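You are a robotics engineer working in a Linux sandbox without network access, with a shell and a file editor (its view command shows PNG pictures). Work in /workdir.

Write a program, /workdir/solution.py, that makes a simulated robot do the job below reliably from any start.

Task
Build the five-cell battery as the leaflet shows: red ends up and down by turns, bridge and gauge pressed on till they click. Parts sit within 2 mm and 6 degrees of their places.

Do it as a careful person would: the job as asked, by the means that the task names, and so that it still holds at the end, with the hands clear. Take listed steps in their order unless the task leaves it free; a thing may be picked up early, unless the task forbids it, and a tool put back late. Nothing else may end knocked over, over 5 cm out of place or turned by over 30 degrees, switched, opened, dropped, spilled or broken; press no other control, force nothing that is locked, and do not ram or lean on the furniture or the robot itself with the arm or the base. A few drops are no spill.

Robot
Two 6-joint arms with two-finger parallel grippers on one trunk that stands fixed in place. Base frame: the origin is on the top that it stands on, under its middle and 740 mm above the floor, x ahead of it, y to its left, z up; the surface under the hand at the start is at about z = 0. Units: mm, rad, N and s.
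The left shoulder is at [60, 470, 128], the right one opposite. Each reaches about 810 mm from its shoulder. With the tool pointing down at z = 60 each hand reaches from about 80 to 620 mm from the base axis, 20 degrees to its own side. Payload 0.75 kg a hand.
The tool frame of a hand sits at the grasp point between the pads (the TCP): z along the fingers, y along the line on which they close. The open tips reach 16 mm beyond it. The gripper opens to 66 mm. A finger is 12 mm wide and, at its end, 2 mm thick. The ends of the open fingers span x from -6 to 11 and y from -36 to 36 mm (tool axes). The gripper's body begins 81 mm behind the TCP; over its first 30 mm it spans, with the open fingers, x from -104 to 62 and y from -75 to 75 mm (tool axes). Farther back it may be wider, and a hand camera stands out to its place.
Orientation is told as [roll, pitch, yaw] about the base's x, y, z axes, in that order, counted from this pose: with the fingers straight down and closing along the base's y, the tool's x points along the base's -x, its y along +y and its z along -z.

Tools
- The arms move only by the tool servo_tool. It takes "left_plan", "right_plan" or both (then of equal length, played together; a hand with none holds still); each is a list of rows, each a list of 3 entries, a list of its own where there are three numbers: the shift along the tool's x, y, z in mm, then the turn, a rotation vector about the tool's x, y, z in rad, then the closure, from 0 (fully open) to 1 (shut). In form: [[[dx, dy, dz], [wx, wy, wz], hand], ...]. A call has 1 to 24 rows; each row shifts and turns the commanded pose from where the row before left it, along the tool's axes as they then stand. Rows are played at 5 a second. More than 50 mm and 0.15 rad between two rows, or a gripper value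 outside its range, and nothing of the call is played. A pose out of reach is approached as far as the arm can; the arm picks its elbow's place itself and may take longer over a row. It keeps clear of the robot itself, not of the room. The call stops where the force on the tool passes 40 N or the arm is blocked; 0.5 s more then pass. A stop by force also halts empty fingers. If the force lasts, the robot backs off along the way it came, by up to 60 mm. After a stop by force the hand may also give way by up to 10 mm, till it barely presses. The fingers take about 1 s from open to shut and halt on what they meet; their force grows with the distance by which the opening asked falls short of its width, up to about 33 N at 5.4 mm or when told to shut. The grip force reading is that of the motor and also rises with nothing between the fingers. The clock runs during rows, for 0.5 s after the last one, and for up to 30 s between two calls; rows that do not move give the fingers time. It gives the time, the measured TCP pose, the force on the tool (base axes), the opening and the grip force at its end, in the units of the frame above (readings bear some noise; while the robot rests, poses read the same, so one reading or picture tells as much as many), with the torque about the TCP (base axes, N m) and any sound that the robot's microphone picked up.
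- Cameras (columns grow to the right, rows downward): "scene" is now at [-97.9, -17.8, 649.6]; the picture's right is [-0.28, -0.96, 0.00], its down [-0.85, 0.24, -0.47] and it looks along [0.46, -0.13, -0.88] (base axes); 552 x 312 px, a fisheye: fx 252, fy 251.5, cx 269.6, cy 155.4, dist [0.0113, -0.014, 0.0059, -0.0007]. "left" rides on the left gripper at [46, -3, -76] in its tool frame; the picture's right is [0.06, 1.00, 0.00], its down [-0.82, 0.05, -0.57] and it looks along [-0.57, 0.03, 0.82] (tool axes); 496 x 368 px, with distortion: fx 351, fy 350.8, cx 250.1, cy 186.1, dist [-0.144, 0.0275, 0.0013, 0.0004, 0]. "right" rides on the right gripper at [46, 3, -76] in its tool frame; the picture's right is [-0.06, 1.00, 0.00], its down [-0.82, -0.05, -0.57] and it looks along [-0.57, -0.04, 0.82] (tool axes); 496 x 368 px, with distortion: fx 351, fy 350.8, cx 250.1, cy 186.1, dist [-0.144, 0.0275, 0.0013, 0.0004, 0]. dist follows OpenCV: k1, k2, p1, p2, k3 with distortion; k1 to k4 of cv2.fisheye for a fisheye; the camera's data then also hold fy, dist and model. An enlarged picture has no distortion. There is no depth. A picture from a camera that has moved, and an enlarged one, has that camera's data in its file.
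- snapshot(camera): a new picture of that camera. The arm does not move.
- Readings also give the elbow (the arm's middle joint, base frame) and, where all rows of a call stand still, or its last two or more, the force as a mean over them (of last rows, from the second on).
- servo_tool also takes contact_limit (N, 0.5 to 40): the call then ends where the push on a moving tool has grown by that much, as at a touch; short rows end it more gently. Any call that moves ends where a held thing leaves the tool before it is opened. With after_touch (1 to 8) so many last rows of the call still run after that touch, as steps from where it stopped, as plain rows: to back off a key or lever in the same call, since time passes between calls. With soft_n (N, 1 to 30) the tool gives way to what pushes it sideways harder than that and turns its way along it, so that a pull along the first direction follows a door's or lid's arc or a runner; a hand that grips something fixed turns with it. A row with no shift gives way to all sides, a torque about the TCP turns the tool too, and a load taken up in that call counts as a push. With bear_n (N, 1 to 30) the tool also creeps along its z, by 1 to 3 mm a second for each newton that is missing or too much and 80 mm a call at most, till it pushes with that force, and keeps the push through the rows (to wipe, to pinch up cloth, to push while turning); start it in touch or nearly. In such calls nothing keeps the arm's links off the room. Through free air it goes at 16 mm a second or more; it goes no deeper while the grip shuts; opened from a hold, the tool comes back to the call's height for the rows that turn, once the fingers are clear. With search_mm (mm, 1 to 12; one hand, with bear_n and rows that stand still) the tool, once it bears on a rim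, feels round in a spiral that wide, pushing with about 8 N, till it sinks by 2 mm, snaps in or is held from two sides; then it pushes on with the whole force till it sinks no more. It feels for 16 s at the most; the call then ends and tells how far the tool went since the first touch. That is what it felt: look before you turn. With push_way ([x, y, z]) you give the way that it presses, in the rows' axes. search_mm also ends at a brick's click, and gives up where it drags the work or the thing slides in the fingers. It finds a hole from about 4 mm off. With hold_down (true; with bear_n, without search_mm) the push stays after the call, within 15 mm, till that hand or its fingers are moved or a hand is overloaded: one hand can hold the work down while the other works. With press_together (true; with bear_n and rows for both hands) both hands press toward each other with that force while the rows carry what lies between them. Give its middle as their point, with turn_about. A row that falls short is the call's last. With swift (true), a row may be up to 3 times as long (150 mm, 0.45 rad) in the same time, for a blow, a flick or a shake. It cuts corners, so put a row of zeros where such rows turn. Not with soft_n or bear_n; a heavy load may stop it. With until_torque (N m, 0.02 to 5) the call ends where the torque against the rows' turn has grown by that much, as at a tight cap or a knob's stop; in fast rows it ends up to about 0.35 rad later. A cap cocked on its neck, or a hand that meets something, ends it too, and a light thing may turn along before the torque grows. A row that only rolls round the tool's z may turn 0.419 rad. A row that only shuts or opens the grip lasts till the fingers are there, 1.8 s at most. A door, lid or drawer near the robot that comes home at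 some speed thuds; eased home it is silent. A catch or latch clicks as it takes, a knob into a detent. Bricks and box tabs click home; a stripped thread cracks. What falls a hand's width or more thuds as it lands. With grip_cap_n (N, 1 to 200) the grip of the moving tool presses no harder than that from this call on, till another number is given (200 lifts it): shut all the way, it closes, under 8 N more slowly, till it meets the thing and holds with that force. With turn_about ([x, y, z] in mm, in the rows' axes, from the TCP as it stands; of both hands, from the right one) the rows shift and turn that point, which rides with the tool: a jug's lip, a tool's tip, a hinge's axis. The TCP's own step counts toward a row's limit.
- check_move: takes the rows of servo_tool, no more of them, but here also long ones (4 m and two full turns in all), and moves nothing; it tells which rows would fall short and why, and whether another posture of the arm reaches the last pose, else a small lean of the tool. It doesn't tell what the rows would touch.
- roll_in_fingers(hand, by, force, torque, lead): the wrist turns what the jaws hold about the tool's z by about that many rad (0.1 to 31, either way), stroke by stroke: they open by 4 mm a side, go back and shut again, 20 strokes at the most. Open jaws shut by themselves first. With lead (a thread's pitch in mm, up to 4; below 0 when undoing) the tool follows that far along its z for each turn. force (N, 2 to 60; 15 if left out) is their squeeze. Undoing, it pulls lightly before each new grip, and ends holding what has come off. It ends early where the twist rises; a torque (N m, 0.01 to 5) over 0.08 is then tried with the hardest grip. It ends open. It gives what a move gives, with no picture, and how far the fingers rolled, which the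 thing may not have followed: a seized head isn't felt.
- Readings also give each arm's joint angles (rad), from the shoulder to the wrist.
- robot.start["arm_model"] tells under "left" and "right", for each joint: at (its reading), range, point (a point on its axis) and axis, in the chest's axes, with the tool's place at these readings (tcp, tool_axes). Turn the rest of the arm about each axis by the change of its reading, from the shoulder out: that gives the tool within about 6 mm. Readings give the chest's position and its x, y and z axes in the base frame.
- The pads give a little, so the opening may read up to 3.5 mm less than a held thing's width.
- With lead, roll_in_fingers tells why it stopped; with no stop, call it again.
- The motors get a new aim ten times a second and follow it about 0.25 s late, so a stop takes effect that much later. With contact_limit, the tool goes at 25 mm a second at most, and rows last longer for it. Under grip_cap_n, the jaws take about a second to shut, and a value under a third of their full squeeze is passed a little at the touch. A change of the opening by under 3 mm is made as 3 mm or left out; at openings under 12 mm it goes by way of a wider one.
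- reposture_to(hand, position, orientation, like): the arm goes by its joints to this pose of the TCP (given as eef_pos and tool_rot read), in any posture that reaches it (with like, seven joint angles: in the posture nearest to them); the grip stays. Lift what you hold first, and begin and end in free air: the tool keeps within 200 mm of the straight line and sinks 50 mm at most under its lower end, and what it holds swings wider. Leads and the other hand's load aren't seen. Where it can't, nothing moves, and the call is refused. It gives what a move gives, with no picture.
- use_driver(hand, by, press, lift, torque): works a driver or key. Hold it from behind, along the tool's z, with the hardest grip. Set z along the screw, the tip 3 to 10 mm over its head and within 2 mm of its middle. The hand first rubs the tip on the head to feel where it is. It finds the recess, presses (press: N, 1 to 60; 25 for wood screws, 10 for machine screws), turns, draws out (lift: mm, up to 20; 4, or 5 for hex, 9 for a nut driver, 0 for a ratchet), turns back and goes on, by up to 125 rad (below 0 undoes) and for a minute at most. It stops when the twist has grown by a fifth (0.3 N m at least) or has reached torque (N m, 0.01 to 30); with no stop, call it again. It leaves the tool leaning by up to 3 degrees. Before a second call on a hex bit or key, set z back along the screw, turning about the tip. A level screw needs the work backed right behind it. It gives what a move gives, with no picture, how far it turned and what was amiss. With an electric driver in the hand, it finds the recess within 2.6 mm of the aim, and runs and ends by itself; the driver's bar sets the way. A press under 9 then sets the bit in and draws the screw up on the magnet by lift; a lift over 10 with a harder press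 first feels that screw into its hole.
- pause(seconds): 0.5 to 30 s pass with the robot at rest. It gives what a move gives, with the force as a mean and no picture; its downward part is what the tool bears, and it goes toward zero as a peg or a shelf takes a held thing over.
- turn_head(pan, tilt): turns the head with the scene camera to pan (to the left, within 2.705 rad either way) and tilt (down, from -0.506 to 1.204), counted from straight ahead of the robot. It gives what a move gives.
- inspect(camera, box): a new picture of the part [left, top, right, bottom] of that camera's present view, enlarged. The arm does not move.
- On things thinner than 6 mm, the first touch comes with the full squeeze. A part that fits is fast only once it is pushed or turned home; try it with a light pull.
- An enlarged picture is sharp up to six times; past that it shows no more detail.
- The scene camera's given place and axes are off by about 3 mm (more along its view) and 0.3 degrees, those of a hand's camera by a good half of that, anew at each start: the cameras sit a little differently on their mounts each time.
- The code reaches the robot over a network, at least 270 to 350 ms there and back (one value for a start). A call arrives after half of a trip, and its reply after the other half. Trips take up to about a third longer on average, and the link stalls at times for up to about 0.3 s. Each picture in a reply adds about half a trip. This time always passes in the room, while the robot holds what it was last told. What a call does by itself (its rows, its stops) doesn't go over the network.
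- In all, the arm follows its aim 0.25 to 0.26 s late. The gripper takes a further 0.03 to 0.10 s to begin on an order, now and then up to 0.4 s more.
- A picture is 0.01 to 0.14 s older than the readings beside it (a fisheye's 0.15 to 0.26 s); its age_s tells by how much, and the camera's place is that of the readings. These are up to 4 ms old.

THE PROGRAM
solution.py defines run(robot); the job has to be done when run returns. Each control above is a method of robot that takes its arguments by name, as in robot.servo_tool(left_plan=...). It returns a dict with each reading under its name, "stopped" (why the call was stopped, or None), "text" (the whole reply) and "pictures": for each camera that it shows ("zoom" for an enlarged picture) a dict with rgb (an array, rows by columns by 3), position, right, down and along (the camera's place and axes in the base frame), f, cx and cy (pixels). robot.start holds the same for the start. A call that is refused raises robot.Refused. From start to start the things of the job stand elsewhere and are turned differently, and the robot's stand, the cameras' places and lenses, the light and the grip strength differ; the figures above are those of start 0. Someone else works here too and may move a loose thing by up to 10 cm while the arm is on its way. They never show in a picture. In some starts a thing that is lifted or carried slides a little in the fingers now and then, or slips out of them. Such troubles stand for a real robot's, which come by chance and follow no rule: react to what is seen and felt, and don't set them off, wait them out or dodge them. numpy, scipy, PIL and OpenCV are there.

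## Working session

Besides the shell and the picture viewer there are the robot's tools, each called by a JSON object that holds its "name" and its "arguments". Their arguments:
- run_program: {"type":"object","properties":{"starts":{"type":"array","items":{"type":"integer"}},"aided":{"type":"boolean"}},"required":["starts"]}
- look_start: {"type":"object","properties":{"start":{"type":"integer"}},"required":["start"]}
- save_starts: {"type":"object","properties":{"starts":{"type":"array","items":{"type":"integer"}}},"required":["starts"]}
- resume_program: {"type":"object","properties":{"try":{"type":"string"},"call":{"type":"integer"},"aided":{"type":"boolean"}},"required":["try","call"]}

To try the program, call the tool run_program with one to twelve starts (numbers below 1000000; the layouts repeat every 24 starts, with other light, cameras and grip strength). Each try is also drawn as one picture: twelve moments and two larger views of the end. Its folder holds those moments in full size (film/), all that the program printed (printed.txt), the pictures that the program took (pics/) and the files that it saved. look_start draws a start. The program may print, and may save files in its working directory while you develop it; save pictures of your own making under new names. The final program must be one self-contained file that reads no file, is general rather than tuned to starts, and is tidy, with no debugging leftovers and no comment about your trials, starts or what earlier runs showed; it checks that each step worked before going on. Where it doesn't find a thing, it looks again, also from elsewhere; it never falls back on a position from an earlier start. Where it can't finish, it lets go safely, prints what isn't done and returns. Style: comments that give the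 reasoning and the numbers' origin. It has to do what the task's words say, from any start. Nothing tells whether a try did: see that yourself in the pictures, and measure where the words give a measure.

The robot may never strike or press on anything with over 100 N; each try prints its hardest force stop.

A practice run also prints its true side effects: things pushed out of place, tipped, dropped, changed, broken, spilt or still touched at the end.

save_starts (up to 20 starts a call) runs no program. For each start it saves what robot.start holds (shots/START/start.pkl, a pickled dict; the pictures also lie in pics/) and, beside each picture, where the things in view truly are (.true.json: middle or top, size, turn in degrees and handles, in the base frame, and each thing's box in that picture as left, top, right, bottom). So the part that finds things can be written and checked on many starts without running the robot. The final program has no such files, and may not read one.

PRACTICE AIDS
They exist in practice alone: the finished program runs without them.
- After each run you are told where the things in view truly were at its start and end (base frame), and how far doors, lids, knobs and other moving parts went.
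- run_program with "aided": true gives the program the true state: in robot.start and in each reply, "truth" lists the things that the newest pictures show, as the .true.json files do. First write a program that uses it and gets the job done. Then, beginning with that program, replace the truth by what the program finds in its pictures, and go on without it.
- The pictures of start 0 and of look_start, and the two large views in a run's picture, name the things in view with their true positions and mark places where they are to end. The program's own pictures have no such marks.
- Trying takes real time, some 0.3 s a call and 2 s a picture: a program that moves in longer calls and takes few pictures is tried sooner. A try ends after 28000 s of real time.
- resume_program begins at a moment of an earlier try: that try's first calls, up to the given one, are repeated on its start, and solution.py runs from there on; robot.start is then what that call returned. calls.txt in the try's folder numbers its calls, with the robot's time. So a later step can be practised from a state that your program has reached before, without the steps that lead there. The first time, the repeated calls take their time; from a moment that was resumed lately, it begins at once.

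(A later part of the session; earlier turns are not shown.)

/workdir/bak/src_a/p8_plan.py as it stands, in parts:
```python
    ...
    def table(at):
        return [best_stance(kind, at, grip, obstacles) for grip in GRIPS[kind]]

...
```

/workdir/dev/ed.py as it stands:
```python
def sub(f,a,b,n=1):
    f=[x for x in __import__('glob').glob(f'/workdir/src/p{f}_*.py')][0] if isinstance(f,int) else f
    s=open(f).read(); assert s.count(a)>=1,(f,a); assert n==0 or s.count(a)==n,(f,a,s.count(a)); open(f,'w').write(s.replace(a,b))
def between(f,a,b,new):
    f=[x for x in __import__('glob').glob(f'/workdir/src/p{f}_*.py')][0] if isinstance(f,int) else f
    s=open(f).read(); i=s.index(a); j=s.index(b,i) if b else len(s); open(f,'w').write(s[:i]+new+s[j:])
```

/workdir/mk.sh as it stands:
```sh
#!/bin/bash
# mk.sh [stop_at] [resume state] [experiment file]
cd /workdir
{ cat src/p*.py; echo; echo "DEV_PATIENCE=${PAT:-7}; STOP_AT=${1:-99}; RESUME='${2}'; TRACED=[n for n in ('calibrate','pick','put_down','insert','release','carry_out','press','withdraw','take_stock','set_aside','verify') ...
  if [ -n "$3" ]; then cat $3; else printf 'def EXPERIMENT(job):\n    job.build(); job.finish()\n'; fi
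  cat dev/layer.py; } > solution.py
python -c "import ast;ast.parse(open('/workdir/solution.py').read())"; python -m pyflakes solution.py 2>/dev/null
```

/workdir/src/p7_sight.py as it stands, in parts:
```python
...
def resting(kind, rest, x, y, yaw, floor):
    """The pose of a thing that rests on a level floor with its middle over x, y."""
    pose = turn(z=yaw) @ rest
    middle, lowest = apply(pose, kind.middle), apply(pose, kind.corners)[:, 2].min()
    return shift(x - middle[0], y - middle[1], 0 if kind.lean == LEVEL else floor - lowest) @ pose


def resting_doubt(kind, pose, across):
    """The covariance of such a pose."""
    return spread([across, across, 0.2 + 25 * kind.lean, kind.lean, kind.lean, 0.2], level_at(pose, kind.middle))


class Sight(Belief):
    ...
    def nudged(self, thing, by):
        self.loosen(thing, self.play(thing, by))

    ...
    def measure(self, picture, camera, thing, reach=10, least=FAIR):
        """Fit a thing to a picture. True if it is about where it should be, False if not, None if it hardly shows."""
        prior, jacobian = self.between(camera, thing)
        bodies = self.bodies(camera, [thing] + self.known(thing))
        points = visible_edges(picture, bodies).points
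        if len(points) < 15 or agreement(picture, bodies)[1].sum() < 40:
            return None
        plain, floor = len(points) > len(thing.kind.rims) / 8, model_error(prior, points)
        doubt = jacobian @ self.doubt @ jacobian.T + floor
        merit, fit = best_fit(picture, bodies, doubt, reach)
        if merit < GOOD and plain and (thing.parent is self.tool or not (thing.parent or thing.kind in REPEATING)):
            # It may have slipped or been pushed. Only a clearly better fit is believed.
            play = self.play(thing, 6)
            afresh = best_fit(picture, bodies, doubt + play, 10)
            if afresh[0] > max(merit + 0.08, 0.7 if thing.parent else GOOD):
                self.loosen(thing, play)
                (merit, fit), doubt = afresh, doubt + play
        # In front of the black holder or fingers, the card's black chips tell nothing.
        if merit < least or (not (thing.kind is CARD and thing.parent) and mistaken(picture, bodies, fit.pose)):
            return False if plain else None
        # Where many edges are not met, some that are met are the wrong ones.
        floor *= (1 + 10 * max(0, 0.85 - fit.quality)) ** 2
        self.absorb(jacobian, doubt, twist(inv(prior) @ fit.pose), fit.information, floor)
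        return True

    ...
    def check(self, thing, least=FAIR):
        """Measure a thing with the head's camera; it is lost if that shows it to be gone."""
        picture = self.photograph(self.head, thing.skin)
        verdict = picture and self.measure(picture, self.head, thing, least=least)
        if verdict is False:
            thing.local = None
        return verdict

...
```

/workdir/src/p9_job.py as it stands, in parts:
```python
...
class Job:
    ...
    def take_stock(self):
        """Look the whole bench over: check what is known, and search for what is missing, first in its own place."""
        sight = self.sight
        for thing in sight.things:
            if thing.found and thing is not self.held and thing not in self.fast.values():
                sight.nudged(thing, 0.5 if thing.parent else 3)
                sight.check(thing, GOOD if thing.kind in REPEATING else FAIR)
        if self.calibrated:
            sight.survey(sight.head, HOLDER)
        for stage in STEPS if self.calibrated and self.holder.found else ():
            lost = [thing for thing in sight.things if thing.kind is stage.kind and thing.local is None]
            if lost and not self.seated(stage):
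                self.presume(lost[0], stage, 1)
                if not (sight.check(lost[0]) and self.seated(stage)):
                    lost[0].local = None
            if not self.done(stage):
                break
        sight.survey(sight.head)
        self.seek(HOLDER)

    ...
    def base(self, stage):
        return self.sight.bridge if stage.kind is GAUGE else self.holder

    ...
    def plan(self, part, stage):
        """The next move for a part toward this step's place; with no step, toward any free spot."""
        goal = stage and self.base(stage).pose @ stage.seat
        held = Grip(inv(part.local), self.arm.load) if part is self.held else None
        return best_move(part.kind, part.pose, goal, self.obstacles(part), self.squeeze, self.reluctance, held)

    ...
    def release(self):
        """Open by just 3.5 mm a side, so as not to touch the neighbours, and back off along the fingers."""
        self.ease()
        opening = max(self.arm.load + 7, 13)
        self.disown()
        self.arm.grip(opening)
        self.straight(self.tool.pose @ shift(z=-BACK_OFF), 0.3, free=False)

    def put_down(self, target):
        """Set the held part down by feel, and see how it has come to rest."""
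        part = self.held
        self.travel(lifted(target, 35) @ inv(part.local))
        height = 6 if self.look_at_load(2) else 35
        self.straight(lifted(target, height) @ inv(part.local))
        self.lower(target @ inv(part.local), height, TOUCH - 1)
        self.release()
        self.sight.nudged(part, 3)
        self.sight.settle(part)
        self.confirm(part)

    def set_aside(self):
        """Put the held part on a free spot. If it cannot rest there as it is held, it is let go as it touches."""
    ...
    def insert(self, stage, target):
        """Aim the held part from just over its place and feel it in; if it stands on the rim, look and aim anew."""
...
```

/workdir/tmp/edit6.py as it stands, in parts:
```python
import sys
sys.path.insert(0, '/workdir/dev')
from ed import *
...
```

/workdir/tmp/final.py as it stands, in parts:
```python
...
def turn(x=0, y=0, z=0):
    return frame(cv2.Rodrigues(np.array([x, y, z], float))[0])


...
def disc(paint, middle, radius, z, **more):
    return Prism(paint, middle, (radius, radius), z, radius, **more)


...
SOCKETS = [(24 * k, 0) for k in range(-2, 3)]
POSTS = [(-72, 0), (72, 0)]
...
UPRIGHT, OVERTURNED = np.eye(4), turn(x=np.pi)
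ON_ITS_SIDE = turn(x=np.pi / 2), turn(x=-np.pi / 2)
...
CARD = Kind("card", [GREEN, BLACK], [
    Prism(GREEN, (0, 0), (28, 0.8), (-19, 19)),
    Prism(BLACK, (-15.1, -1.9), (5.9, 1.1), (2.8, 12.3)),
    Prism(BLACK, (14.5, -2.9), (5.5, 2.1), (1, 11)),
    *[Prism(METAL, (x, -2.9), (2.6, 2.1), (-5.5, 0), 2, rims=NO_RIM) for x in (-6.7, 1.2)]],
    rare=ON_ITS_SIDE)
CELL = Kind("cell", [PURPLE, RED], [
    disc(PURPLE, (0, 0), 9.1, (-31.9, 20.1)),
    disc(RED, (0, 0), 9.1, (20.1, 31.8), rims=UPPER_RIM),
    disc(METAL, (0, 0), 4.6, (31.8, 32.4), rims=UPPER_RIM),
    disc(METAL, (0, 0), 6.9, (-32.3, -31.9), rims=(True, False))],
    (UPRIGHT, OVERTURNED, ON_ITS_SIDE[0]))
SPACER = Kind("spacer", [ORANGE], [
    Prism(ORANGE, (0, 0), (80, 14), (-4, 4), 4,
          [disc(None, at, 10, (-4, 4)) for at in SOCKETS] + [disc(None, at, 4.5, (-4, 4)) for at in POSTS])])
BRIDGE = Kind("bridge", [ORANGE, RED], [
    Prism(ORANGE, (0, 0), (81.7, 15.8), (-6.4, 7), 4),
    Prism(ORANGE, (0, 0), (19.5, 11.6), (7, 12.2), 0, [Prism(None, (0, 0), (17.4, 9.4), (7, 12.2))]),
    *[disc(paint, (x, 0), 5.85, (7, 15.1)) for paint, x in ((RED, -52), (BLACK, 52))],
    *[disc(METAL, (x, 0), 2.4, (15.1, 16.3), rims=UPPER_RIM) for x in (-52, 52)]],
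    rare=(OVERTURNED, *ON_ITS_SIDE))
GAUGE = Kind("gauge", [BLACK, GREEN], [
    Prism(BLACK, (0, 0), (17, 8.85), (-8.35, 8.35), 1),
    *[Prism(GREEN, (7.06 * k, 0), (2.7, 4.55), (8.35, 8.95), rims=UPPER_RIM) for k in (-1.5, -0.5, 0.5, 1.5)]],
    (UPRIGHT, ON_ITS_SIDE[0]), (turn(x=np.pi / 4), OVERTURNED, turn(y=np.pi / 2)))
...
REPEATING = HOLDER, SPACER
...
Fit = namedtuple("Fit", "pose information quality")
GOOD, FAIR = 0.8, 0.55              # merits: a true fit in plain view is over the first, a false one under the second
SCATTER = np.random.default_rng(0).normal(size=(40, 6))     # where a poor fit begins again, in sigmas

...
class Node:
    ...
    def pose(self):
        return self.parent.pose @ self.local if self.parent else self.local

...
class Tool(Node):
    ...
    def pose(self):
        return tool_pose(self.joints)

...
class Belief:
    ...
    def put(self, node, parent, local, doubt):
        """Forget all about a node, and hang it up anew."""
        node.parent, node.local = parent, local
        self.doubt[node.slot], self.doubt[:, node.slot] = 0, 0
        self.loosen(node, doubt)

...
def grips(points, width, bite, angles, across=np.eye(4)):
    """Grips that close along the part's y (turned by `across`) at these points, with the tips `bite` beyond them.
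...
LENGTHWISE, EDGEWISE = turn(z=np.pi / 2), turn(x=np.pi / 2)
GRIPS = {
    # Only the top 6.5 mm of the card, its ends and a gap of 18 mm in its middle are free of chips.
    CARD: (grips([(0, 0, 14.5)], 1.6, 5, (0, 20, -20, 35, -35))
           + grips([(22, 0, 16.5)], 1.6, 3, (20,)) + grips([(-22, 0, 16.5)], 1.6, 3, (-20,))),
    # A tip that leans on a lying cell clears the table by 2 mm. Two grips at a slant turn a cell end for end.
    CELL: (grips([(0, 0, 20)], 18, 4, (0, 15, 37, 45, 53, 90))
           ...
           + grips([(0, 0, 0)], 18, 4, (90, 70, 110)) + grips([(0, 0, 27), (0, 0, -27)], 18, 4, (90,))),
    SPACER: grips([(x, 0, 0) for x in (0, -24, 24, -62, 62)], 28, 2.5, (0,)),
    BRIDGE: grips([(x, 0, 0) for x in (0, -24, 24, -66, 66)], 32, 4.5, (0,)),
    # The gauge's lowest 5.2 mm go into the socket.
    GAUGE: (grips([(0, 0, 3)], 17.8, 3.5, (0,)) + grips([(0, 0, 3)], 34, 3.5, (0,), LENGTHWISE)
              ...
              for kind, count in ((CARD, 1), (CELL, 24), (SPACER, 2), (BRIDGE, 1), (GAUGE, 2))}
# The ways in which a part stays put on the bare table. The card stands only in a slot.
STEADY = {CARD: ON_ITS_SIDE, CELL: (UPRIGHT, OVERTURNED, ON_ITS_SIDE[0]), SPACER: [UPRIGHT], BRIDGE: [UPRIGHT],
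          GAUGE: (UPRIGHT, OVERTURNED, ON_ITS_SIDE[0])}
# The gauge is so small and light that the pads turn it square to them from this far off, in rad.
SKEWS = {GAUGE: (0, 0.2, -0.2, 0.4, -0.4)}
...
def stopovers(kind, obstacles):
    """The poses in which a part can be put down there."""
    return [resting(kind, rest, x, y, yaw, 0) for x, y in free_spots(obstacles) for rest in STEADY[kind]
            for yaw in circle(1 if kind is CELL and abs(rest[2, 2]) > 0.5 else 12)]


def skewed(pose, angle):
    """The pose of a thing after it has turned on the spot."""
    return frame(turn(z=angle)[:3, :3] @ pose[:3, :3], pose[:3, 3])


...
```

View /workdir/tmp/b.png

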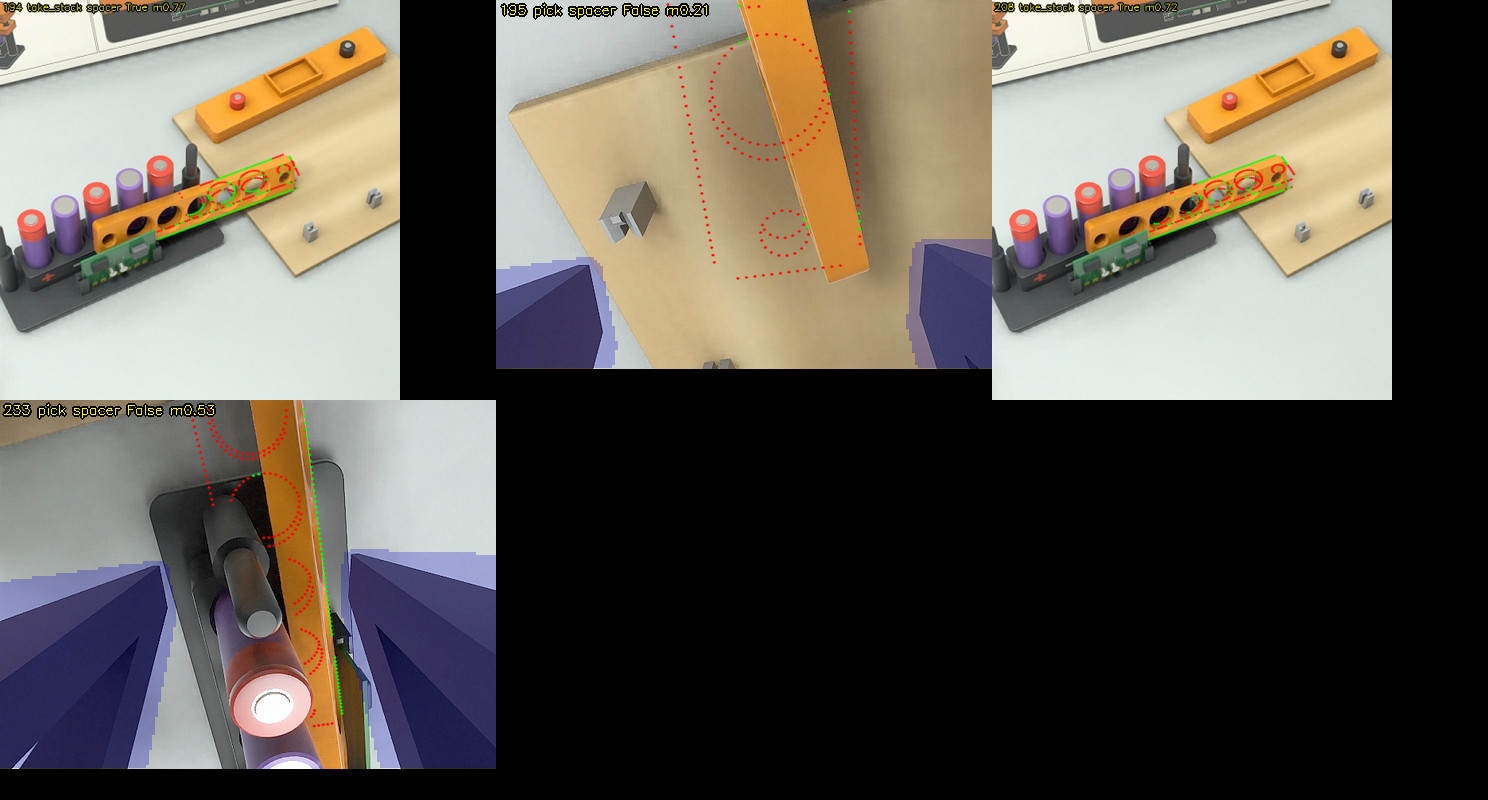

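View /workdir/tmp/a.png

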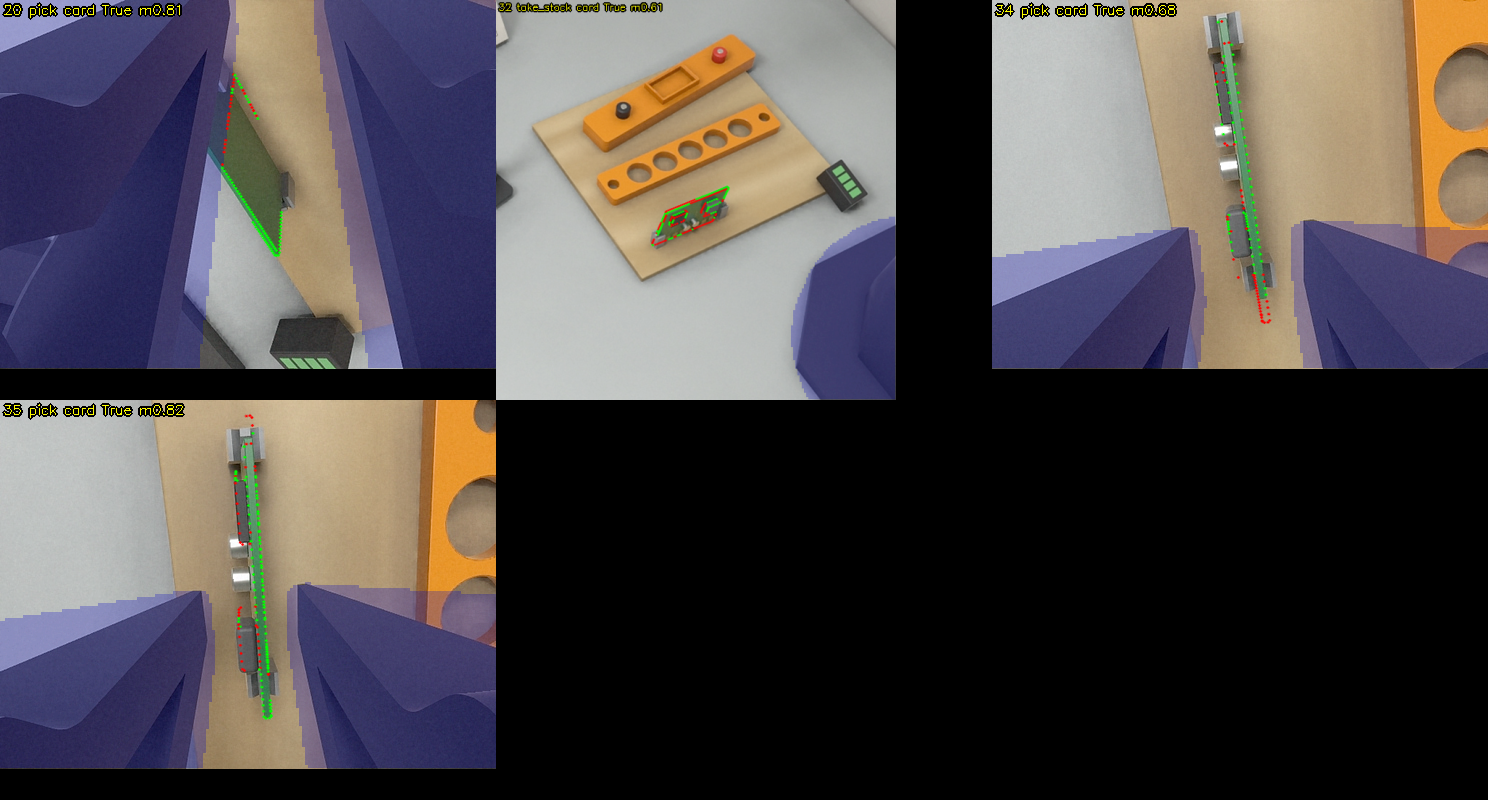

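```bash
cd /workdir; python - <<'E'
import sys; sys.path.insert(0,'/workdir/dev')
from ed import *
sub(4,'''GOOD, FAIR = 0.8, 0.55              # merits: a true fit in plain view is over the first, a false one under the second
''','''# Merits: a true fit in plain view is good or at least likely, one that is askew is fair, and a false one is less.
GOOD, LIKELY, FAIR = 0.8, 0.7, 0.55
''')
sub(7,'max(merit + 0.08, 0.7 if thing.parent else GOOD)','max(merit + 0.08, LIKELY if thing.parent else GOOD)')
sub(9,'''                sight.check(thing, GOOD if thing.kind in REPEATING else FAIR)
''','''                loose = thing.kind in GRIPS and not thing.parent       # if in doubt, these are sought afresh
                sight.check(thing, GOOD if thing.kind in REPEATING else LIKELY if loose else FAIR)
''')
sub(3,'''          [disc(None, at, 10, (-4, 4)) for at in SOCKETS] + [disc(None, at, 4.5, (-4, 4)) for at in POSTS])])
''','''          [disc(None, at, 10, (-4, 4)) for at in SOCKETS] + [disc(None, at, 4.5, (-4, 4)) for at in POSTS])],
    rare=ON_ITS_SIDE[:1])
''')
sub(8,'''    SPACER: grips([(x, 0, 0) for x in (0, -24, 24, -62, 62)], 28, 2.5, (0,)),
    BRIDGE: grips([(x, 0, 0) for x in (0, -24, 24, -66, 66)], 32, 4.5, (0,)),
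''','''    # The two bars are taken across their width or, if they stand on an edge, by their faces where these are plain.
    SPACER: (grips([(x, 0, 0) for x in (0, -24, 24, -62, 62)], 28, 2.5, (0,))
             + grips([(x, 0, 0) for x in (-12, 12, -36, 36, -62, 62)], 8, -4, (0, 180), EDGEWISE)),
    BRIDGE: (grips([(x, 0, 0) for x in (0, -24, 24, -66, 66)], 32, 4.5, (0,))
             + grips([(x, 0, 0) for x in (-33, 33, -70, 70)], 13.4, -4, (0, 180), EDGEWISE)),
''')
sub(8,'''# The ways in which a part stays put on the bare table. The card stands only in a slot.
STEADY = {CARD: ON_ITS_SIDE, CELL: (UPRIGHT, OVERTURNED, ON_ITS_SIDE[0]), SPACER: [UPRIGHT], BRIDGE: [UPRIGHT],
          GAUGE: (UPRIGHT, OVERTURNED, ON_ITS_SIDE[0])}
''','''# The ways in which a part can be let go on the bare table. The card stands only in a slot. A bar that is
# held by its faces is set down on an edge, so far past its balance that it sinks flat as the fingers leave.
BARS = SPACER, BRIDGE
SETTINGS = {CARD: ON_ITS_SIDE, **dict.fromkeys((CELL, GAUGE), (UPRIGHT, OVERTURNED, ON_ITS_SIDE[0])),
            **dict.fromkeys(BARS, (UPRIGHT, turn(x=1), turn(x=-1)))}
''')
sub(8,'for rest in STEADY[kind]','for rest in SETTINGS[kind]')
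sub(9,'''        goal = stage and self.base(stage).pose @ stage.seat
''','''        on_edge = part.kind in BARS and abs(part.pose[2, 1]) > 0.7      # then it has to be laid flat first
        goal = self.base(stage).pose @ stage.seat if stage and not on_edge else None
''')
E
grep -n "STEADY" src/* dev/*.py tmp/*.py | head; cat tmp/e_after.py; cat tmp/inject.py; ./mk.sh 99 /workdir/runs/044_start81/state_c364.pkl tmp/e_after.py
```

```text
tmp/final.py:1171:STEADY = {CARD: ON_ITS_SIDE, CELL: (UPRIGHT, OVERTURNED, ON_ITS_SIDE[0]), SPACER: [UPRIGHT], BRIDGE: [UPRIGHT],
tmp/final.py:1273:    return [resting(kind, rest, x, y, yaw, 0) for x, y in free_spots(obstacles) for rest in STEADY[kind]
def EXPERIMENT(job):
    job.withdraw(); job.build(); job.finish()
# development only: inject drops and a wrong belief of the holder's place
FAULTS = {}
_init = Job.__init__
def init(self, robot):
    _init(self, robot)
    rng = np.random.default_rng(int(abs(robot.start["right_eef_pos"][0] * 1000 + robot.start["right_eef_pos"][1] * 10)) + SEED)
    FAULTS["rng"] = rng
    picks = rng.choice(len(MENU), COUNT, replace=False)
    FAULTS["todo"] = dict(MENU[k] for k in picks)
    log("TROUBLE Not a trouble, faults:", FAULTS["todo"])
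Job.__init__ = init
_travel = Job.travel
def travel(self, tool, opening=None):
    stage = next((k for k, s in enumerate(STEPS) if not self.done(s)), None)
    if self.held and self.calibrated and stage in FAULTS["todo"] and NOW[2] in ("insert", "put_down"):
        rng, what = FAULTS["rng"], FAULTS["todo"].pop(stage)
        if what == "drop":
            load = apply(self.held.local, self.held.kind.skin)
            way = free_way(self.tool.joints, joints_for(tool), self.arm.opening, self.obstacles(), load)
            rows = paced(way - self.tool.offsets, 0.75)
            n = int(rng.uniform(0.1, 0.95) * len(rows)); rows = rows[:n + 3]
            aims = [self.arm.aim]
            for r in rows: aims.extend(np.linspace(aims[-1], r - self.arm.sag, int(1.03 * stride(aims[-1], r - self.arm.sag)) + 2)[1:])
            plan = [self.arm.row(a, b) for a, b in zip(aims, aims[1:])][:24]
            for row in plan[max(0, len(plan) - 3):]: row[2] = max(0, 1 - (self.arm.load + 14) / WIDE)
            self.arm.take(self.arm.robot.servo_tool(right_plan=plan)); self.arm.aim = aims[len(plan)]
            log("TROUBLE A drop injected", self.held.kind.name, self.held.pose[:3, 3].round())
            load, self.arm.load = self.arm.load, None
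            self.arm.grip(load + 20); self.arm.grip(0)
            raise Dropped("the part has left the fingers")
        else:
            a = rng.uniform(0, 6.28); d = rng.uniform(20, 90)
            ghost = shift(d * np.cos(a), d * np.sin(a)) @ skewed(self.holder.local, rng.uniform(-0.3, 0.3))
            log("TROUBLE A belief shift injected", (ghost[:2, 3] - self.holder.local[:2, 3]).round())
            self.holder.local = ghost
            raise Trouble("the holder is not where it was")
    return _travel(self, tool, opening)
Job.travel = travel
SEED, COUNT = 1, 3
MENU = [(1, "shift"), (2, "drop"), (3, "shift"), (4, "drop"), (5, "shift"), (6, "shift"), (6, "drop"), (7, "drop"), (8, "drop"), (8, "shift"), (7, "shift")]
def EXPERIMENT(job):
    job.build(); job.finish()
```

{"name": "resume_program", "arguments": {"try": "044_start81", "call": 364}}

```text
start 81: the program ran to its end; ended at 898 s after 211 calls; force stops 0; side effects: none; picture: runs/045_start81/film.png
truly, at the start (base frame, mm): cell holder middle [282.0, -190.0, 39.0], turned -91.0 degrees; green protection card middle [223.0, -351.0, 25.0], turned -88.0 degrees; purple lithium cell middle [258.0, 10.0, 39.0], turned -92.0 degrees; purple lithium cell middle [259.0, 60.0, 39.0], turned -92.0 degrees; purple lithium cell middle [313.0, -17.0, 39.0], turned -92.0 degrees; purple lithium cell middle [315.0, 33.0, 39.0], turned -92.0 degrees; purple lithium cell middle [256.0, -40.0, 39.0], turned -92.0 degrees; orange cell spacer middle [287.0, -389.0, 11.0], turned -88.0 degrees; orange contact bridge middle [350.0, -386.0, 18.0], turned -88.0 degrees; charge gauge module middle [225.0, -508.0, 9.0], turned -167.0 degrees; blue workshop t-shirt middle [328.0, 307.0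, 44.0], its own corners (two of the hem, then the upper outer ends) [[422.0, 316.0, 4.0], [318.0, 288.0, 2.0], [409.0, 436.0, 12.0], [397.0, 248.0, 1.0]], the middle of its top edge [218.0, 340.0, 4.0], 12% lying open; lamp test box middle [485.0, 735.0, 48.0], turned -90.0 degrees; pack parts board middle [292.0, -388.0, 10.0], turned -88.0 degrees; battery leaflet middle [545.0, -284.0, 133.0], turned -101.0 degrees; yellow test lead middle [305.0, 739.0, 3.0]; blue test lead middle [230.0, 739.0, 3.0]
truly, at the end (base frame, mm): cell holder middle [282.0, -188.0, 39.0], turned -91.0 degrees; green protection card middle [259.0, -188.0, 25.0], turned -91.0 degrees; orange cell spacer middle [290.0, -187.0, 53.0], turned 89.0 degrees; orange contact bridge middle [290.0, -188.0, 83.0], turned -91.0 degrees; charge gauge module middle [290.0, -188.0, 94.0], turned 89.0 degrees; blue workshop t-shirt middle [328.0, 307.0, 44.0], its own corners (two of the hem, then the upper outer ends) [[422.0, 316.0, 4.0], [318.0, 288.0, 2.0], [409.0, 436.0, 12.0], [397.0, 248.0, 1.0]], the middle of its top edge [218.0, 340.0, 4.0], 12% lying open; pack parts board middle [291.0, -388.0, 10.0], turned -87.0 degrees; lamp test box middle [485.0, 735.0, 48.0], turned -90.0 degrees; yellow test lead middle [305.0, 739.0, 3.0]; battery leaflet middle [545.0, -284.0, 133.0], turned -101.0 degrees; blue test lead middle [230.0, 739.0, 3.0]; yellow banana plug middle [325.0, 840.0, 6.0], turned -1.0 degrees; yellow banana plug middle [285.0, 840.0, 6.0], turned -2.0 degrees; blue banana plug middle [250.0, 840.0, 6.0], turned -176.0 degrees
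635s A setback: the fingers missed the spacer.
898s The battery is built; bridge and gauge have clicked.
```

```bash
cd /workdir; grep -v "follow" runs/045_start81/log.txt | grep -vE "head (leaflet|parts|rack|cell|bridge|gauge)|hand (cell|card)" | cut -c1-200 | head -70
```

```text
0s c364 STATE c364 after call 364
0s c364 DO withdraw
565s c368 DO take_stock
565s c372   #3 head holder True m0.84 q0.74 n1 moved [ 0.1  0.  -0.6] [-0.4 -0.  -0.1] sig [3.  3.1 0.9]
565s c380   #11 head spacer False m0.29 q0.19 n10 moved [ 0.3 -0.7 -2.3] [ 0.3  1.7 -2.7] sig [1.1 1.2 1.3]
565s c382   #12 head spacer True m0.90 q0.85 n1 moved [-1.4  2.4  2.7] [ 0.4  0.4 -0.3] sig [20.   6.9 19.4]
565s c382 STATE c382 after call 382
565s c382 offsets deg [-0.74 -0.03 -0.    1.89 -0.41  1.72] mount [ 0.46 -0.55  0.43]
565s c382 DO carry_out the spacer
565s c382 DO pick spacer@[ 276. -257.   29.] up[-0.97  0.    0.26] cost 15.0 skew 0 w8 at [36.  4. -0.] dir [-0. -1.  0.]
584s c384   #13 hand spacer True m0.94 q0.92 n1 moved [0.7 0.4 2.7] [1.3 1.6 0.2] sig [3.4 2.3 3.4]
586s c386   #14 hand spacer True m0.91 q0.91 n1 moved [-2.2  5.5  0. ] [-0.3  0.3  1.4] sig [3.2 2.1 0.6]
596s c391 DO put_down @[ 160. -210.   14.] up[0.73 0.42 0.54]
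607s c394   #15 head spacer True m0.97 q0.94 n1 moved [0.2 2.8 1.9] [-2.1 -0.2 -1.2] sig [5.6 7.5 5.7]
607s c395   #16 hand spacer True m0.87 q0.82 n1 moved [ 0.2  4.3 -0.4] [ 0.1  0.  -0.3] sig [2.  2.3 1. ]
615s c399 DO release
620s c403   #17 hand spacer True m0.73 q0.66 n42 moved [-0.1  1.1 -2.5] [-0.2 -0.2 -0.2] sig [3.7 2.  2.7]
620s c403 DO pick spacer@[ 160. -210.   15.] up[0.72 0.42 0.55] cost 14.6 skew 0 w8 at [-12.   4.   0.] dir [-0. -1. -0.]
623s c405   #18 hand spacer True m0.67 q0.55 n39 moved [-0.1  0.5 -1.6] [-0.5 -0.3  0.1] sig [4.2 2.1 2.4]
627s c407   #19 hand spacer True m0.63 q0.45 n38 moved [ 0.  -0.3 -0.9] [-0.2 -0.1  0. ] sig [4.2 1.7 1.1]
635s c411 TROUBLE A setback: the fingers missed the spacer.
635s c411 STATE c411 after call 411
635s c411 DO withdraw
647s c415 DO take_stock
647s c419   #23 head holder True m0.90 q0.81 n1 moved [-0.1 -0.2  0.3] [-0.2  0.1  0.1] sig [3.  3.1 0.9]
647s c427   #31 head spacer False m0.07 q0.14 n10 moved [-1.8 -5.4  9.7] [-0.3 -2.1  1.3] sig [1.1 1.2 1.3]
647s c429   #32 head spacer True m0.94 q0.89 n1 moved [-1.5 -0.2 -3.8] [ 0.4  0.9 -0. ] sig [20.  19.8  5. ]
647s c429 DO calibrate
660s c431   #33 head holder True m0.88 q0.78 n1 moved [-0.1 -0.3  0. ] [-0.4  0.1 -0. ] sig [0.4 0.6 0.8]
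660s c432   #34 hand holder True m0.90 q0.87 n1 moved [ 1.   1.6 -2.1] [-0.2 -0.1 -0.3] sig [14.7 14.8  6.9]
666s c434   #41 head holder True m0.85 q0.74 n1 moved [ 0.1  0.5 -0.4] [ 0.2 -0.1  0. ] sig [0.4 0.6 0.8]
666s c435   #42 hand holder True m0.97 q0.97 n1 moved [-0.1  0.6 -0.4] [-0.   0.  -0.1] sig [1.8 1.5 1.9]
676s c438   #49 head holder True m0.87 q0.80 n1 moved [ 0.1  0.8 -0.3] [ 0.6 -0.1  0.2] sig [0.3 0.6 0.8]
676s c439   #50 hand holder True m0.93 q0.87 n1 moved [-0.   0.9 -1. ] [ 0.4 -0.1  0.2] sig [2.1 1.9 1.9]
676s c439 STATE c439 after call 439
676s c439 offsets deg [-0.84  0.   -0.21  2.03 -0.08  1.74] mount [ 0.54 -0.71  0.67]
676s c439 DO carry_out the spacer
676s c439 DO pick spacer@[ 154. -210.    9.] up[-0.14 -0.03  0.99] cost 6.5 skew 0 w28 at [ 0.  0. -2.] dir [ 0.  0. -1.]
685s c442   #57 hand spacer True m0.82 q0.68 n1 moved [-0.6 -0.2 -4.2] [ 0.  -2.  -0.2] sig [3.  2.9 1.6]
687s c444   #58 hand spacer True m0.85 q0.70 n2 moved [ 0.2 -0.1 -4.6] [ 1.6 -1.1  0.1] sig [0.9 0.7 1.3]
697s c449 DO insert the spacer @[ 292. -188.   53.] up[-0.  0.  1.]
700s c451   #59 head holder True m0.83 q0.71 n1 moved [ 0. -0.  0.] [ 0.1 -0.   0. ] sig [0.3 0.6 0.8]
700s c451   #60 head spacer True m0.96 q0.92 n1 moved [-0.3 -0.2 -3.8] [ 6.9 -0.1  0. ] sig [2.8 1.9 2.8]
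700s c452   #61 hand holder True m0.66 q0.66 n20 moved [-0.8 -0.6  0.9] [-0.2  0.1  0.1] sig [1.5 1.4 1.4]
700s c452   #62 hand spacer True m0.93 q0.87 n1 moved [-0.2 -1.8 -0.9] [-0.6 -0.2 -0.1] sig [1.  0.7 1.7]
706s c455   #63 head holder True m0.84 q0.72 n1 moved [ 0. -0.  0.] [ 0.2 -0.1  0.3] sig [0.6 0.8 0.8]
706s c455   #64 head spacer True m0.95 q0.90 n1 moved [-0.   0.7 -0.3] [0.9 0.1 0.1] sig [0.8 0.9 1.4]
706s c456   #65 hand holder True m0.94 q0.94 n1 moved [ 0.1 -0.4  0.9] [ 0.1  0.  -0.1] sig [0.9 0.7 1. ]
706s c456   #66 hand spacer True m0.93 q0.87 n1 moved [-0.2 -0.2  0.4] [ 0.1 -0.1  0.2] sig [0.6 0.3 0.8]
740s c478 NOTE height 0.05 [0.65 0.53]
740s c478 DO release
744s c481 DO verify the spacer spacer@[ 293. -188.   53.] up[-0.01 -0.    1.  ]
744s c482   #67 head holder True m0.82 q0.71 n3 moved [-0.   1.1 -0.8] [ 0.3 -0.2  0.4] sig [1.1 1.2 0.8]
744s c482   #73 head spacer True m0.91 q0.81 n1 moved [-0.3 -2.9  5.2] [-0.3  0.4  0.2] sig [1.6 1.7 1.7]
744s c483   #74 hand holder True m0.93 q0.93 n1 moved [-0.1 -0.2  0.2] [ 0.   0.  -0.1] sig [0.7 0.6 0.7]
744s c483   #80 hand spacer True m0.92 q0.85 n1 moved [-0.2 -0.  -0.1] [1.1 0.2 0. ] sig [0.7 1.1 1.4]
744s c483 NOTE seat error [0.5  0.19 0.35 0.01 0.01 0.  ]
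744s c483 STATE c483 after call 483
744s c483 offsets deg [-0.76  0.09 -0.22  1.82 -0.12  1.7 ] mount [ 0.7  -0.53  0.32]
744s c483 DO carry_out the bridge
744s c483 DO pick bridge@[ 351. -386.   13.] up[ 0.01 -0.01  1.  ] cost 4.2 skew 0 w32 at [ 0.  0. -4.] dir [ 0.  0. -1.]
751s c485   #81 hand bridge True m0.98 q0.98 n1 moved [ 0.4 -0.8  0.6] [ 0.1 -0.5 -0.3] sig [3.1 3.2 2.4]
754s c487   #82 hand bridge True m0.99 q0.98 n1 moved [-0.2 -0.3  0. ] [ 0.3  0.  -0. ] sig [0.6 0.4 1.1]
762s c491 DO insert the bridge @[ 292. -188.   79.] up[-0.  0.  1.]
765s c493   #83 head holder True m0.78 q0.60 n2 moved [ 0.1 -0.3 -0.3] [-0.4 -0.1 -0.2] sig [0.4 0.6 0.8]
765s c494   #85 hand holder None m0.00 q0.00 n0 moved [0. 0. 0.] [0. 0. 0.] sig [1.4 1.2 1.2]
765s c494   #86 hand bridge True m0.97 q0.96 n1 moved [ 0.5 -0.1  0.5] [-0.  -0.4 -0.3] sig [1.1 0.7 1.7]
769s c496   #87 head holder True m0.75 q0.54 n4 moved [ 0.2 -0.  -0.6] [-0.4 -0.1 -0.2] sig [0.6 0.8 0.8]
769s c497   #89 hand holder True m0.83 q0.83 n1 moved [-0.1 -0.2  0.1] [-0.   0.   0.1] sig [1. 1. 1.]
769s c497   #90 hand bridge True m0.97 q0.96 n1 moved [ 0.1 -0.   0.2] [-0.1 -0.3 -0.1] sig [0.6 0.2 0.8]
```

View /workdir/runs/045_start81/film.png

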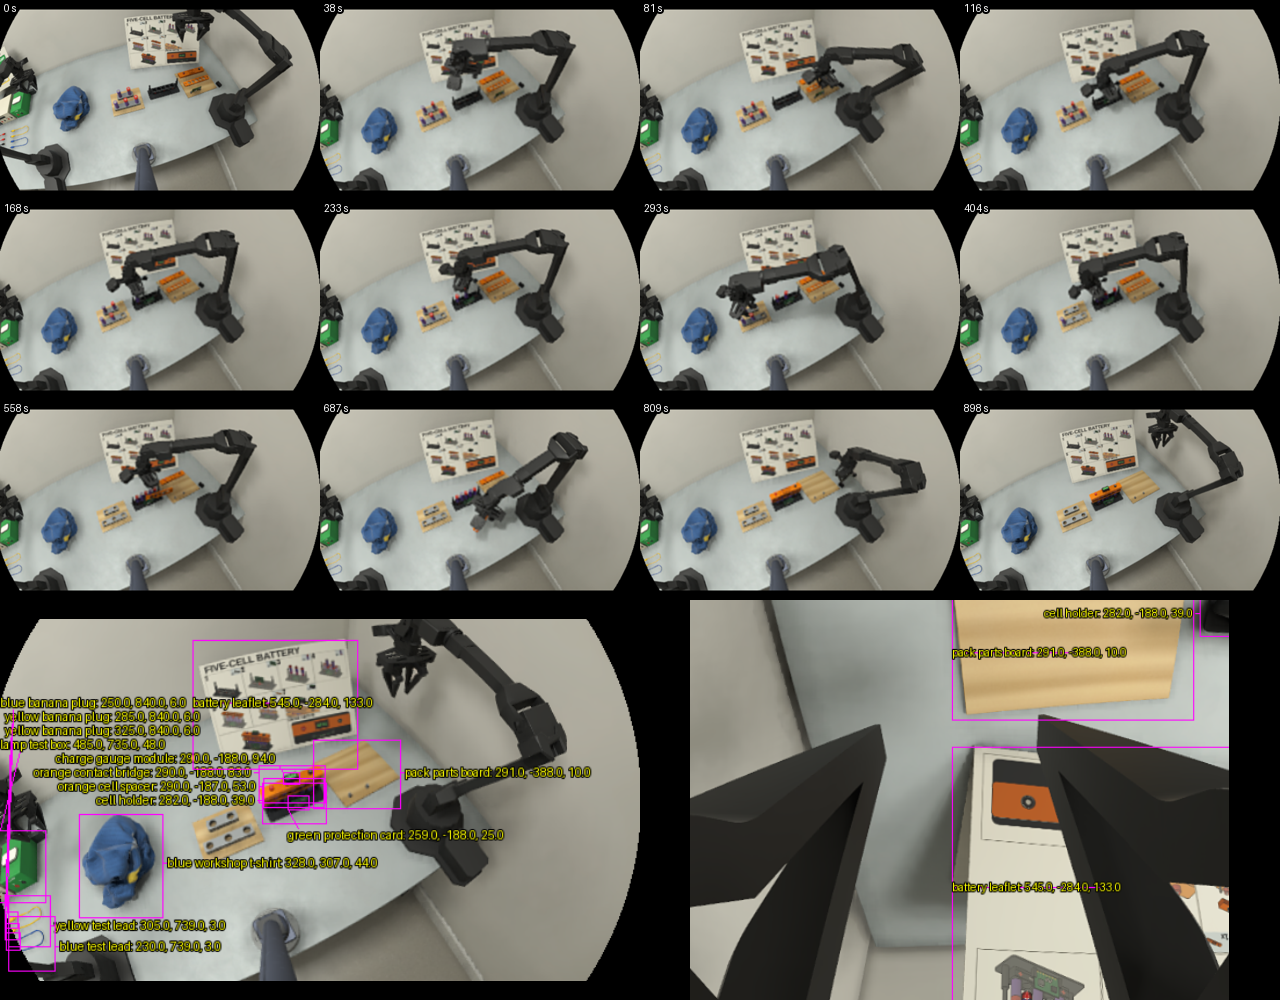

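```bash
cd /workdir; python - <<'E'
import sys; sys.path.insert(0,'/workdir/dev')
from ed import *
sub(9,'''        on_edge = part.kind in BARS and abs(part.pose[2, 1]) > 0.7      # then it has to be laid flat first
        goal = self.base(stage).pose @ stage.seat if stage and not on_edge else None
''','''        goal = self.base(stage).pose @ stage.seat if stage and not on_edge(part.kind, part.pose) else None
''')
sub(9,'''        """The next move for a part toward this step's place; with no step, toward any free spot."""
''','''        """The next move for a part toward this step's place. With no step, or to lay a bar flat, any free spot does."""
''')
sub(9,'''        self.release()
        self.sight.nudged(part, 3)
''','''        self.release()
        if on_edge(part.kind, target):
            flat = resting(part.kind, UPRIGHT, *target[:2, 3], np.arctan2(target[1, 0], target[0, 0]), 0)
            self.sight.put(part, None, flat, resting_doubt(part.kind, flat, 10))
        self.sight.nudged(part, 3)
''')
sub(8,'''def skewed(pose, angle):
''','''def on_edge(kind, pose):
    return kind in BARS and abs(pose[2, 1]) > 0.7


def skewed(pose, angle):
''')
E
awk 'length>120{print FILENAME": "FNR}' src/*; ./mk.sh 99 /workdir/runs/044_start81/state_c364.pkl tmp/e_after.py
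```

```text
(no output)
```

{"name": "resume_program", "arguments": {"try": "044_start81", "call": 364}}

```text
start 81: the program ran to its end; ended at 871 s after 186 calls; force stops 0; side effects: none; picture: runs/046_start81/film.png
truly, at the start (base frame, mm): cell holder middle [282.0, -190.0, 39.0], turned -91.0 degrees; green protection card middle [223.0, -351.0, 25.0], turned -88.0 degrees; purple lithium cell middle [258.0, 10.0, 39.0], turned -92.0 degrees; purple lithium cell middle [259.0, 60.0, 39.0], turned -92.0 degrees; purple lithium cell middle [313.0, -17.0, 39.0], turned -92.0 degrees; purple lithium cell middle [315.0, 33.0, 39.0], turned -92.0 degrees; purple lithium cell middle [256.0, -40.0, 39.0], turned -92.0 degrees; orange cell spacer middle [287.0, -389.0, 11.0], turned -88.0 degrees; orange contact bridge middle [350.0, -386.0, 18.0], turned -88.0 degrees; charge gauge module middle [225.0, -508.0, 9.0], turned -167.0 degrees; blue workshop t-shirt middle [328.0, 307.0, 44.0], its own corners (two of the hem, then the upper outer ends) [[422.0, 316.0, 4.0], [318.0, 288.0, 2.0], [409.0, 436.0, 12.0], [397.0, 248.0, 1.0]], the middle of its top edge [218.0, 340.0, 4.0], 12% lying open; lamp test box middle [485.0, 735.0, 48.0], turned -90.0 degrees; pack parts board middle [292.0, -388.0, 10.0], turned -88.0 degrees; battery leaflet middle [545.0, -284.0, 133.0], turned -101.0 degrees; yellow test lead middle [305.0, 739.0, 3.0]; blue test lead middle [230.0, 739.0, 3.0]
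truly, at the end (base frame, mm): cell holder middle [283.0, -188.0, 39.0], turned -91.0 degrees; green protection card middle [260.0, -188.0, 25.0], turned -91.0 degrees; orange cell spacer middle [291.0, -188.0, 53.0], turned 89.0 degrees; orange contact bridge middle [291.0, -188.0, 83.0], turned -91.0 degrees; charge gauge module middle [291.0, -188.0, 94.0], turned -91.0 degrees; blue workshop t-shirt middle [328.0, 307.0, 44.0], its own corners (two of the hem, then the upper outer ends) [[422.0, 316.0, 4.0], [318.0, 288.0, 2.0], [409.0, 436.0, 12.0], [397.0, 248.0, 1.0]], the middle of its top edge [218.0, 340.0, 4.0], 12% lying open; pack parts board middle [291.0, -388.0, 10.0], turned -87.0 degrees; lamp test box middle [485.0, 735.0, 48.0], turned -90.0 degrees; yellow test lead middle [305.0, 739.0, 3.0]; battery leaflet middle [545.0, -284.0, 133.0], turned -101.0 degrees; blue test lead middle [230.0, 739.0, 3.0]; yellow banana plug middle [325.0, 840.0, 6.0], turned -1.0 degrees; yellow banana plug middle [285.0, 840.0, 6.0], turned -2.0 degrees; blue banana plug middle [250.0, 840.0, 6.0], turned -176.0 degrees
870s The battery is built; bridge and gauge have clicked.
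```

```bash
cd /workdir; grep -v "follow" runs/046_start81/log.txt | grep -E "DO|spacer|TROUBLE" | cut -c1-170 | head -30; ./mk.sh 2 /workdir/runs/044_start76/state_c38.pkl tmp/e_after.py
```

```text
0s c364 DO withdraw
565s c368 DO take_stock
565s c380   #11 head spacer False m0.30 q0.21 n10 moved [ 0.3 -0.4 -2.8] [ 0.2  1.6 -2.7] sig [1.1 1.2 1.3]
565s c382   #12 head spacer True m0.89 q0.84 n1 moved [-1.5  2.6  2.9] [ 0.4  0.4 -0.3] sig [19.9  6.9 19.4]
565s c382 DO carry_out the spacer
565s c382 DO pick spacer@[ 276. -257.   29.] up[-0.97  0.    0.26] cost 15.0 skew 0 w8 at [36.  4. -0.] dir [-0. -1.  0.]
584s c384   #13 hand spacer True m0.93 q0.89 n1 moved [0.5 0.  2.9] [ 0.8  1.6 -0.1] sig [3.4 2.3 3.4]
586s c386   #14 hand spacer True m0.92 q0.93 n1 moved [-2.6  5.8  0. ] [-0.4  0.3  1.6] sig [3.2 2.1 0.6]
595s c390 DO put_down @[ 160. -210.   14.] up[0.73 0.42 0.54]
606s c393   #15 head spacer True m0.97 q0.94 n1 moved [1.9 7.3 2.8] [-2.1 -0.3 -1.7] sig [5.6 7.4 5.7]
606s c394   #16 hand spacer True m0.88 q0.83 n1 moved [ 0.1  4.4 -0.3] [ 0.1  0.1 -0.4] sig [2.  2.4 1. ]
614s c398 DO release
619s c402   #17 hand spacer True m0.84 q0.69 n1 moved [0.1 2.5 1.6] [ 2.2  2.3 -1.7] sig [10.8 10.6  1.6]
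619s c402 DO pick spacer@[ 158. -210.    4.] up[0.01 0.05 1.  ] cost 6.7 skew 0 w28 at [ 0.  0. -2.] dir [ 0.  0. -1.]
628s c405   #18 hand spacer True m0.95 q0.90 n1 moved [-1.6 -0.9 -2.5] [-1.  -1.7  1.2] sig [3.4 3.4 2.1]
631s c407   #19 hand spacer True m0.94 q0.89 n1 moved [-0.  -0.1 -0.5] [ 0.3 -0.1  0. ] sig [0.7 0.5 1.2]
638s c411 DO insert the spacer @[ 292. -188.   52.] up[-0.  0.  1.]
642s c413   #21 head spacer True m0.94 q0.87 n1 moved [-1.4  2.   1.2] [-0.3 -0.1  0.1] sig [3.1 2.  2.8]
642s c414   #23 hand spacer True m0.97 q0.93 n1 moved [ 0.   0.2 -0.7] [-0.3  0.5 -0.2] sig [1.  0.7 1.6]
646s c417   #25 head spacer True m0.97 q0.94 n1 moved [-0.2  0.5  0.5] [-0.1  0.   0.1] sig [0.7 0.9 1.4]
646s c418   #27 hand spacer True m0.94 q0.88 n1 moved [ 0.2  0.  -0.2] [0.1 0.  0. ] sig [0.6 0.2 0.8]
678s c439 DO release
683s c442 DO verify the spacer spacer@[ 293. -189.   51.] up[ 0. -0.  1.]
683s c443   #34 head spacer True m0.90 q0.81 n1 moved [ 0.5 -0.3  1.4] [-0.6  1.8  1.2] sig [1.6 1.6 1.7]
683s c444   #41 hand spacer True m0.96 q0.92 n1 moved [-0.1  0.2  0.1] [ 0.2 -1.3 -1.1] sig [0.7 0.9 1.4]
683s c444 DO carry_out the bridge
683s c444 DO pick bridge@[ 350. -386.   13.] up[ 0.01 -0.01  1.  ] cost 4.2 skew 0 w32 at [ 0.  0. -4.] dir [ 0.  0. -1.]
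708s c453 DO insert the bridge @[ 292. -188.   79.] up[-0.  0.  1.]
733s c470 DO release
739s c473 DO verify the bridge bridge@[ 292. -188.   78.] up[-0.01 -0.01  1.  ]
```

{"name": "resume_program", "arguments": {"try": "044_start76", "call": 38}}

```text
start 76: the program ran to its end; ended at 217 s after 96 calls; force stops 0; side effects: none; picture: runs/047_start76/film.png
truly, at the start (base frame, mm): cell holder middle [341.0, -180.0, 39.0], turned 104.0 degrees; green protection card middle [233.0, -365.0, 25.0], turned -90.0 degrees; purple lithium cell middle [142.0, 32.0, 9.0], turned -33.0 degrees; purple lithium cell middle [266.0, 58.0, 39.0], turned -85.0 degrees; purple lithium cell middle [329.0, -11.0, 39.0], turned -85.0 degrees; purple lithium cell middle [324.0, 39.0, 39.0], turned -85.0 degrees; purple lithium cell middle [244.0, -71.0, 15.0], turned 3.0 degrees; orange cell spacer middle [295.0, -405.0, 11.0], turned -90.0 degrees; orange contact bridge middle [356.0, -426.0, 18.0], turned 98.0 degrees; charge gauge module middle [210.0, -489.0, 14.0], turned -173.0 degrees; cell rack board middle [299.0, 11.0, 11.0], turned -85.0 degrees; pack parts board middle [300.0, -405.0, 10.0], turned -90.0 degrees; battery leaflet middle [546.0, -118.0, 133.0], turned -82.0 degrees; blue workshop t-shirt middle [328.0, 307.0, 44.0], its own corners (two of the hem, then the upper outer ends) [[422.0, 316.0, 4.0], [318.0, 288.0, 2.0], [409.0, 436.0, 12.0], [397.0, 248.0, 1.0]], the middle of its top edge [218.0, 340.0, 4.0], 12% lying open
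truly, at the end (base frame, mm): cell holder middle [341.0, -178.0, 39.0], turned 104.0 degrees; green protection card middle [363.0, -172.0, 25.0], turned 104.0 degrees; purple lithium cell middle [142.0, 32.0, 9.0], turned -33.0 degrees; purple lithium cell middle [266.0, 58.0, 39.0], turned -85.0 degrees; purple lithium cell middle [346.0, -226.0, 39.0], turned -40.0 degrees; purple lithium cell middle [324.0, 38.0, 39.0], turned -85.0 degrees; purple lithium cell middle [243.0, -72.0, 15.0], turned 1.0 degrees; orange cell spacer middle [291.0, -406.0, 11.0], turned -90.0 degrees; orange contact bridge middle [353.0, -426.0, 18.0], turned 98.0 degrees; charge gauge module middle [205.0, -491.0, 13.0], turned -174.0 degrees; pack parts board middle [296.0, -406.0, 10.0], turned -90.0 degrees; battery leaflet middle [546.0, -118.0, 133.0], turned -82.0 degrees; blue workshop t-shirt middle [328.0, 307.0, 44.0], its own corners (two of the hem, then the upper outer ends) [[422.0, 316.0, 4.0], [318.0, 288.0, 2.0], [409.0, 436.0, 12.0], [397.0, 248.0, 1.0]], the middle of its top edge [218.0, 340.0, 4.0], 12% lying open; cell rack board middle [298.0, 11.0, 11.0], turned -85.0 degrees; yellow test lead middle [305.0, 739.0, 3.0]; lamp test box middle [485.0, 735.0, 48.0], turned -90.0 degrees
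```

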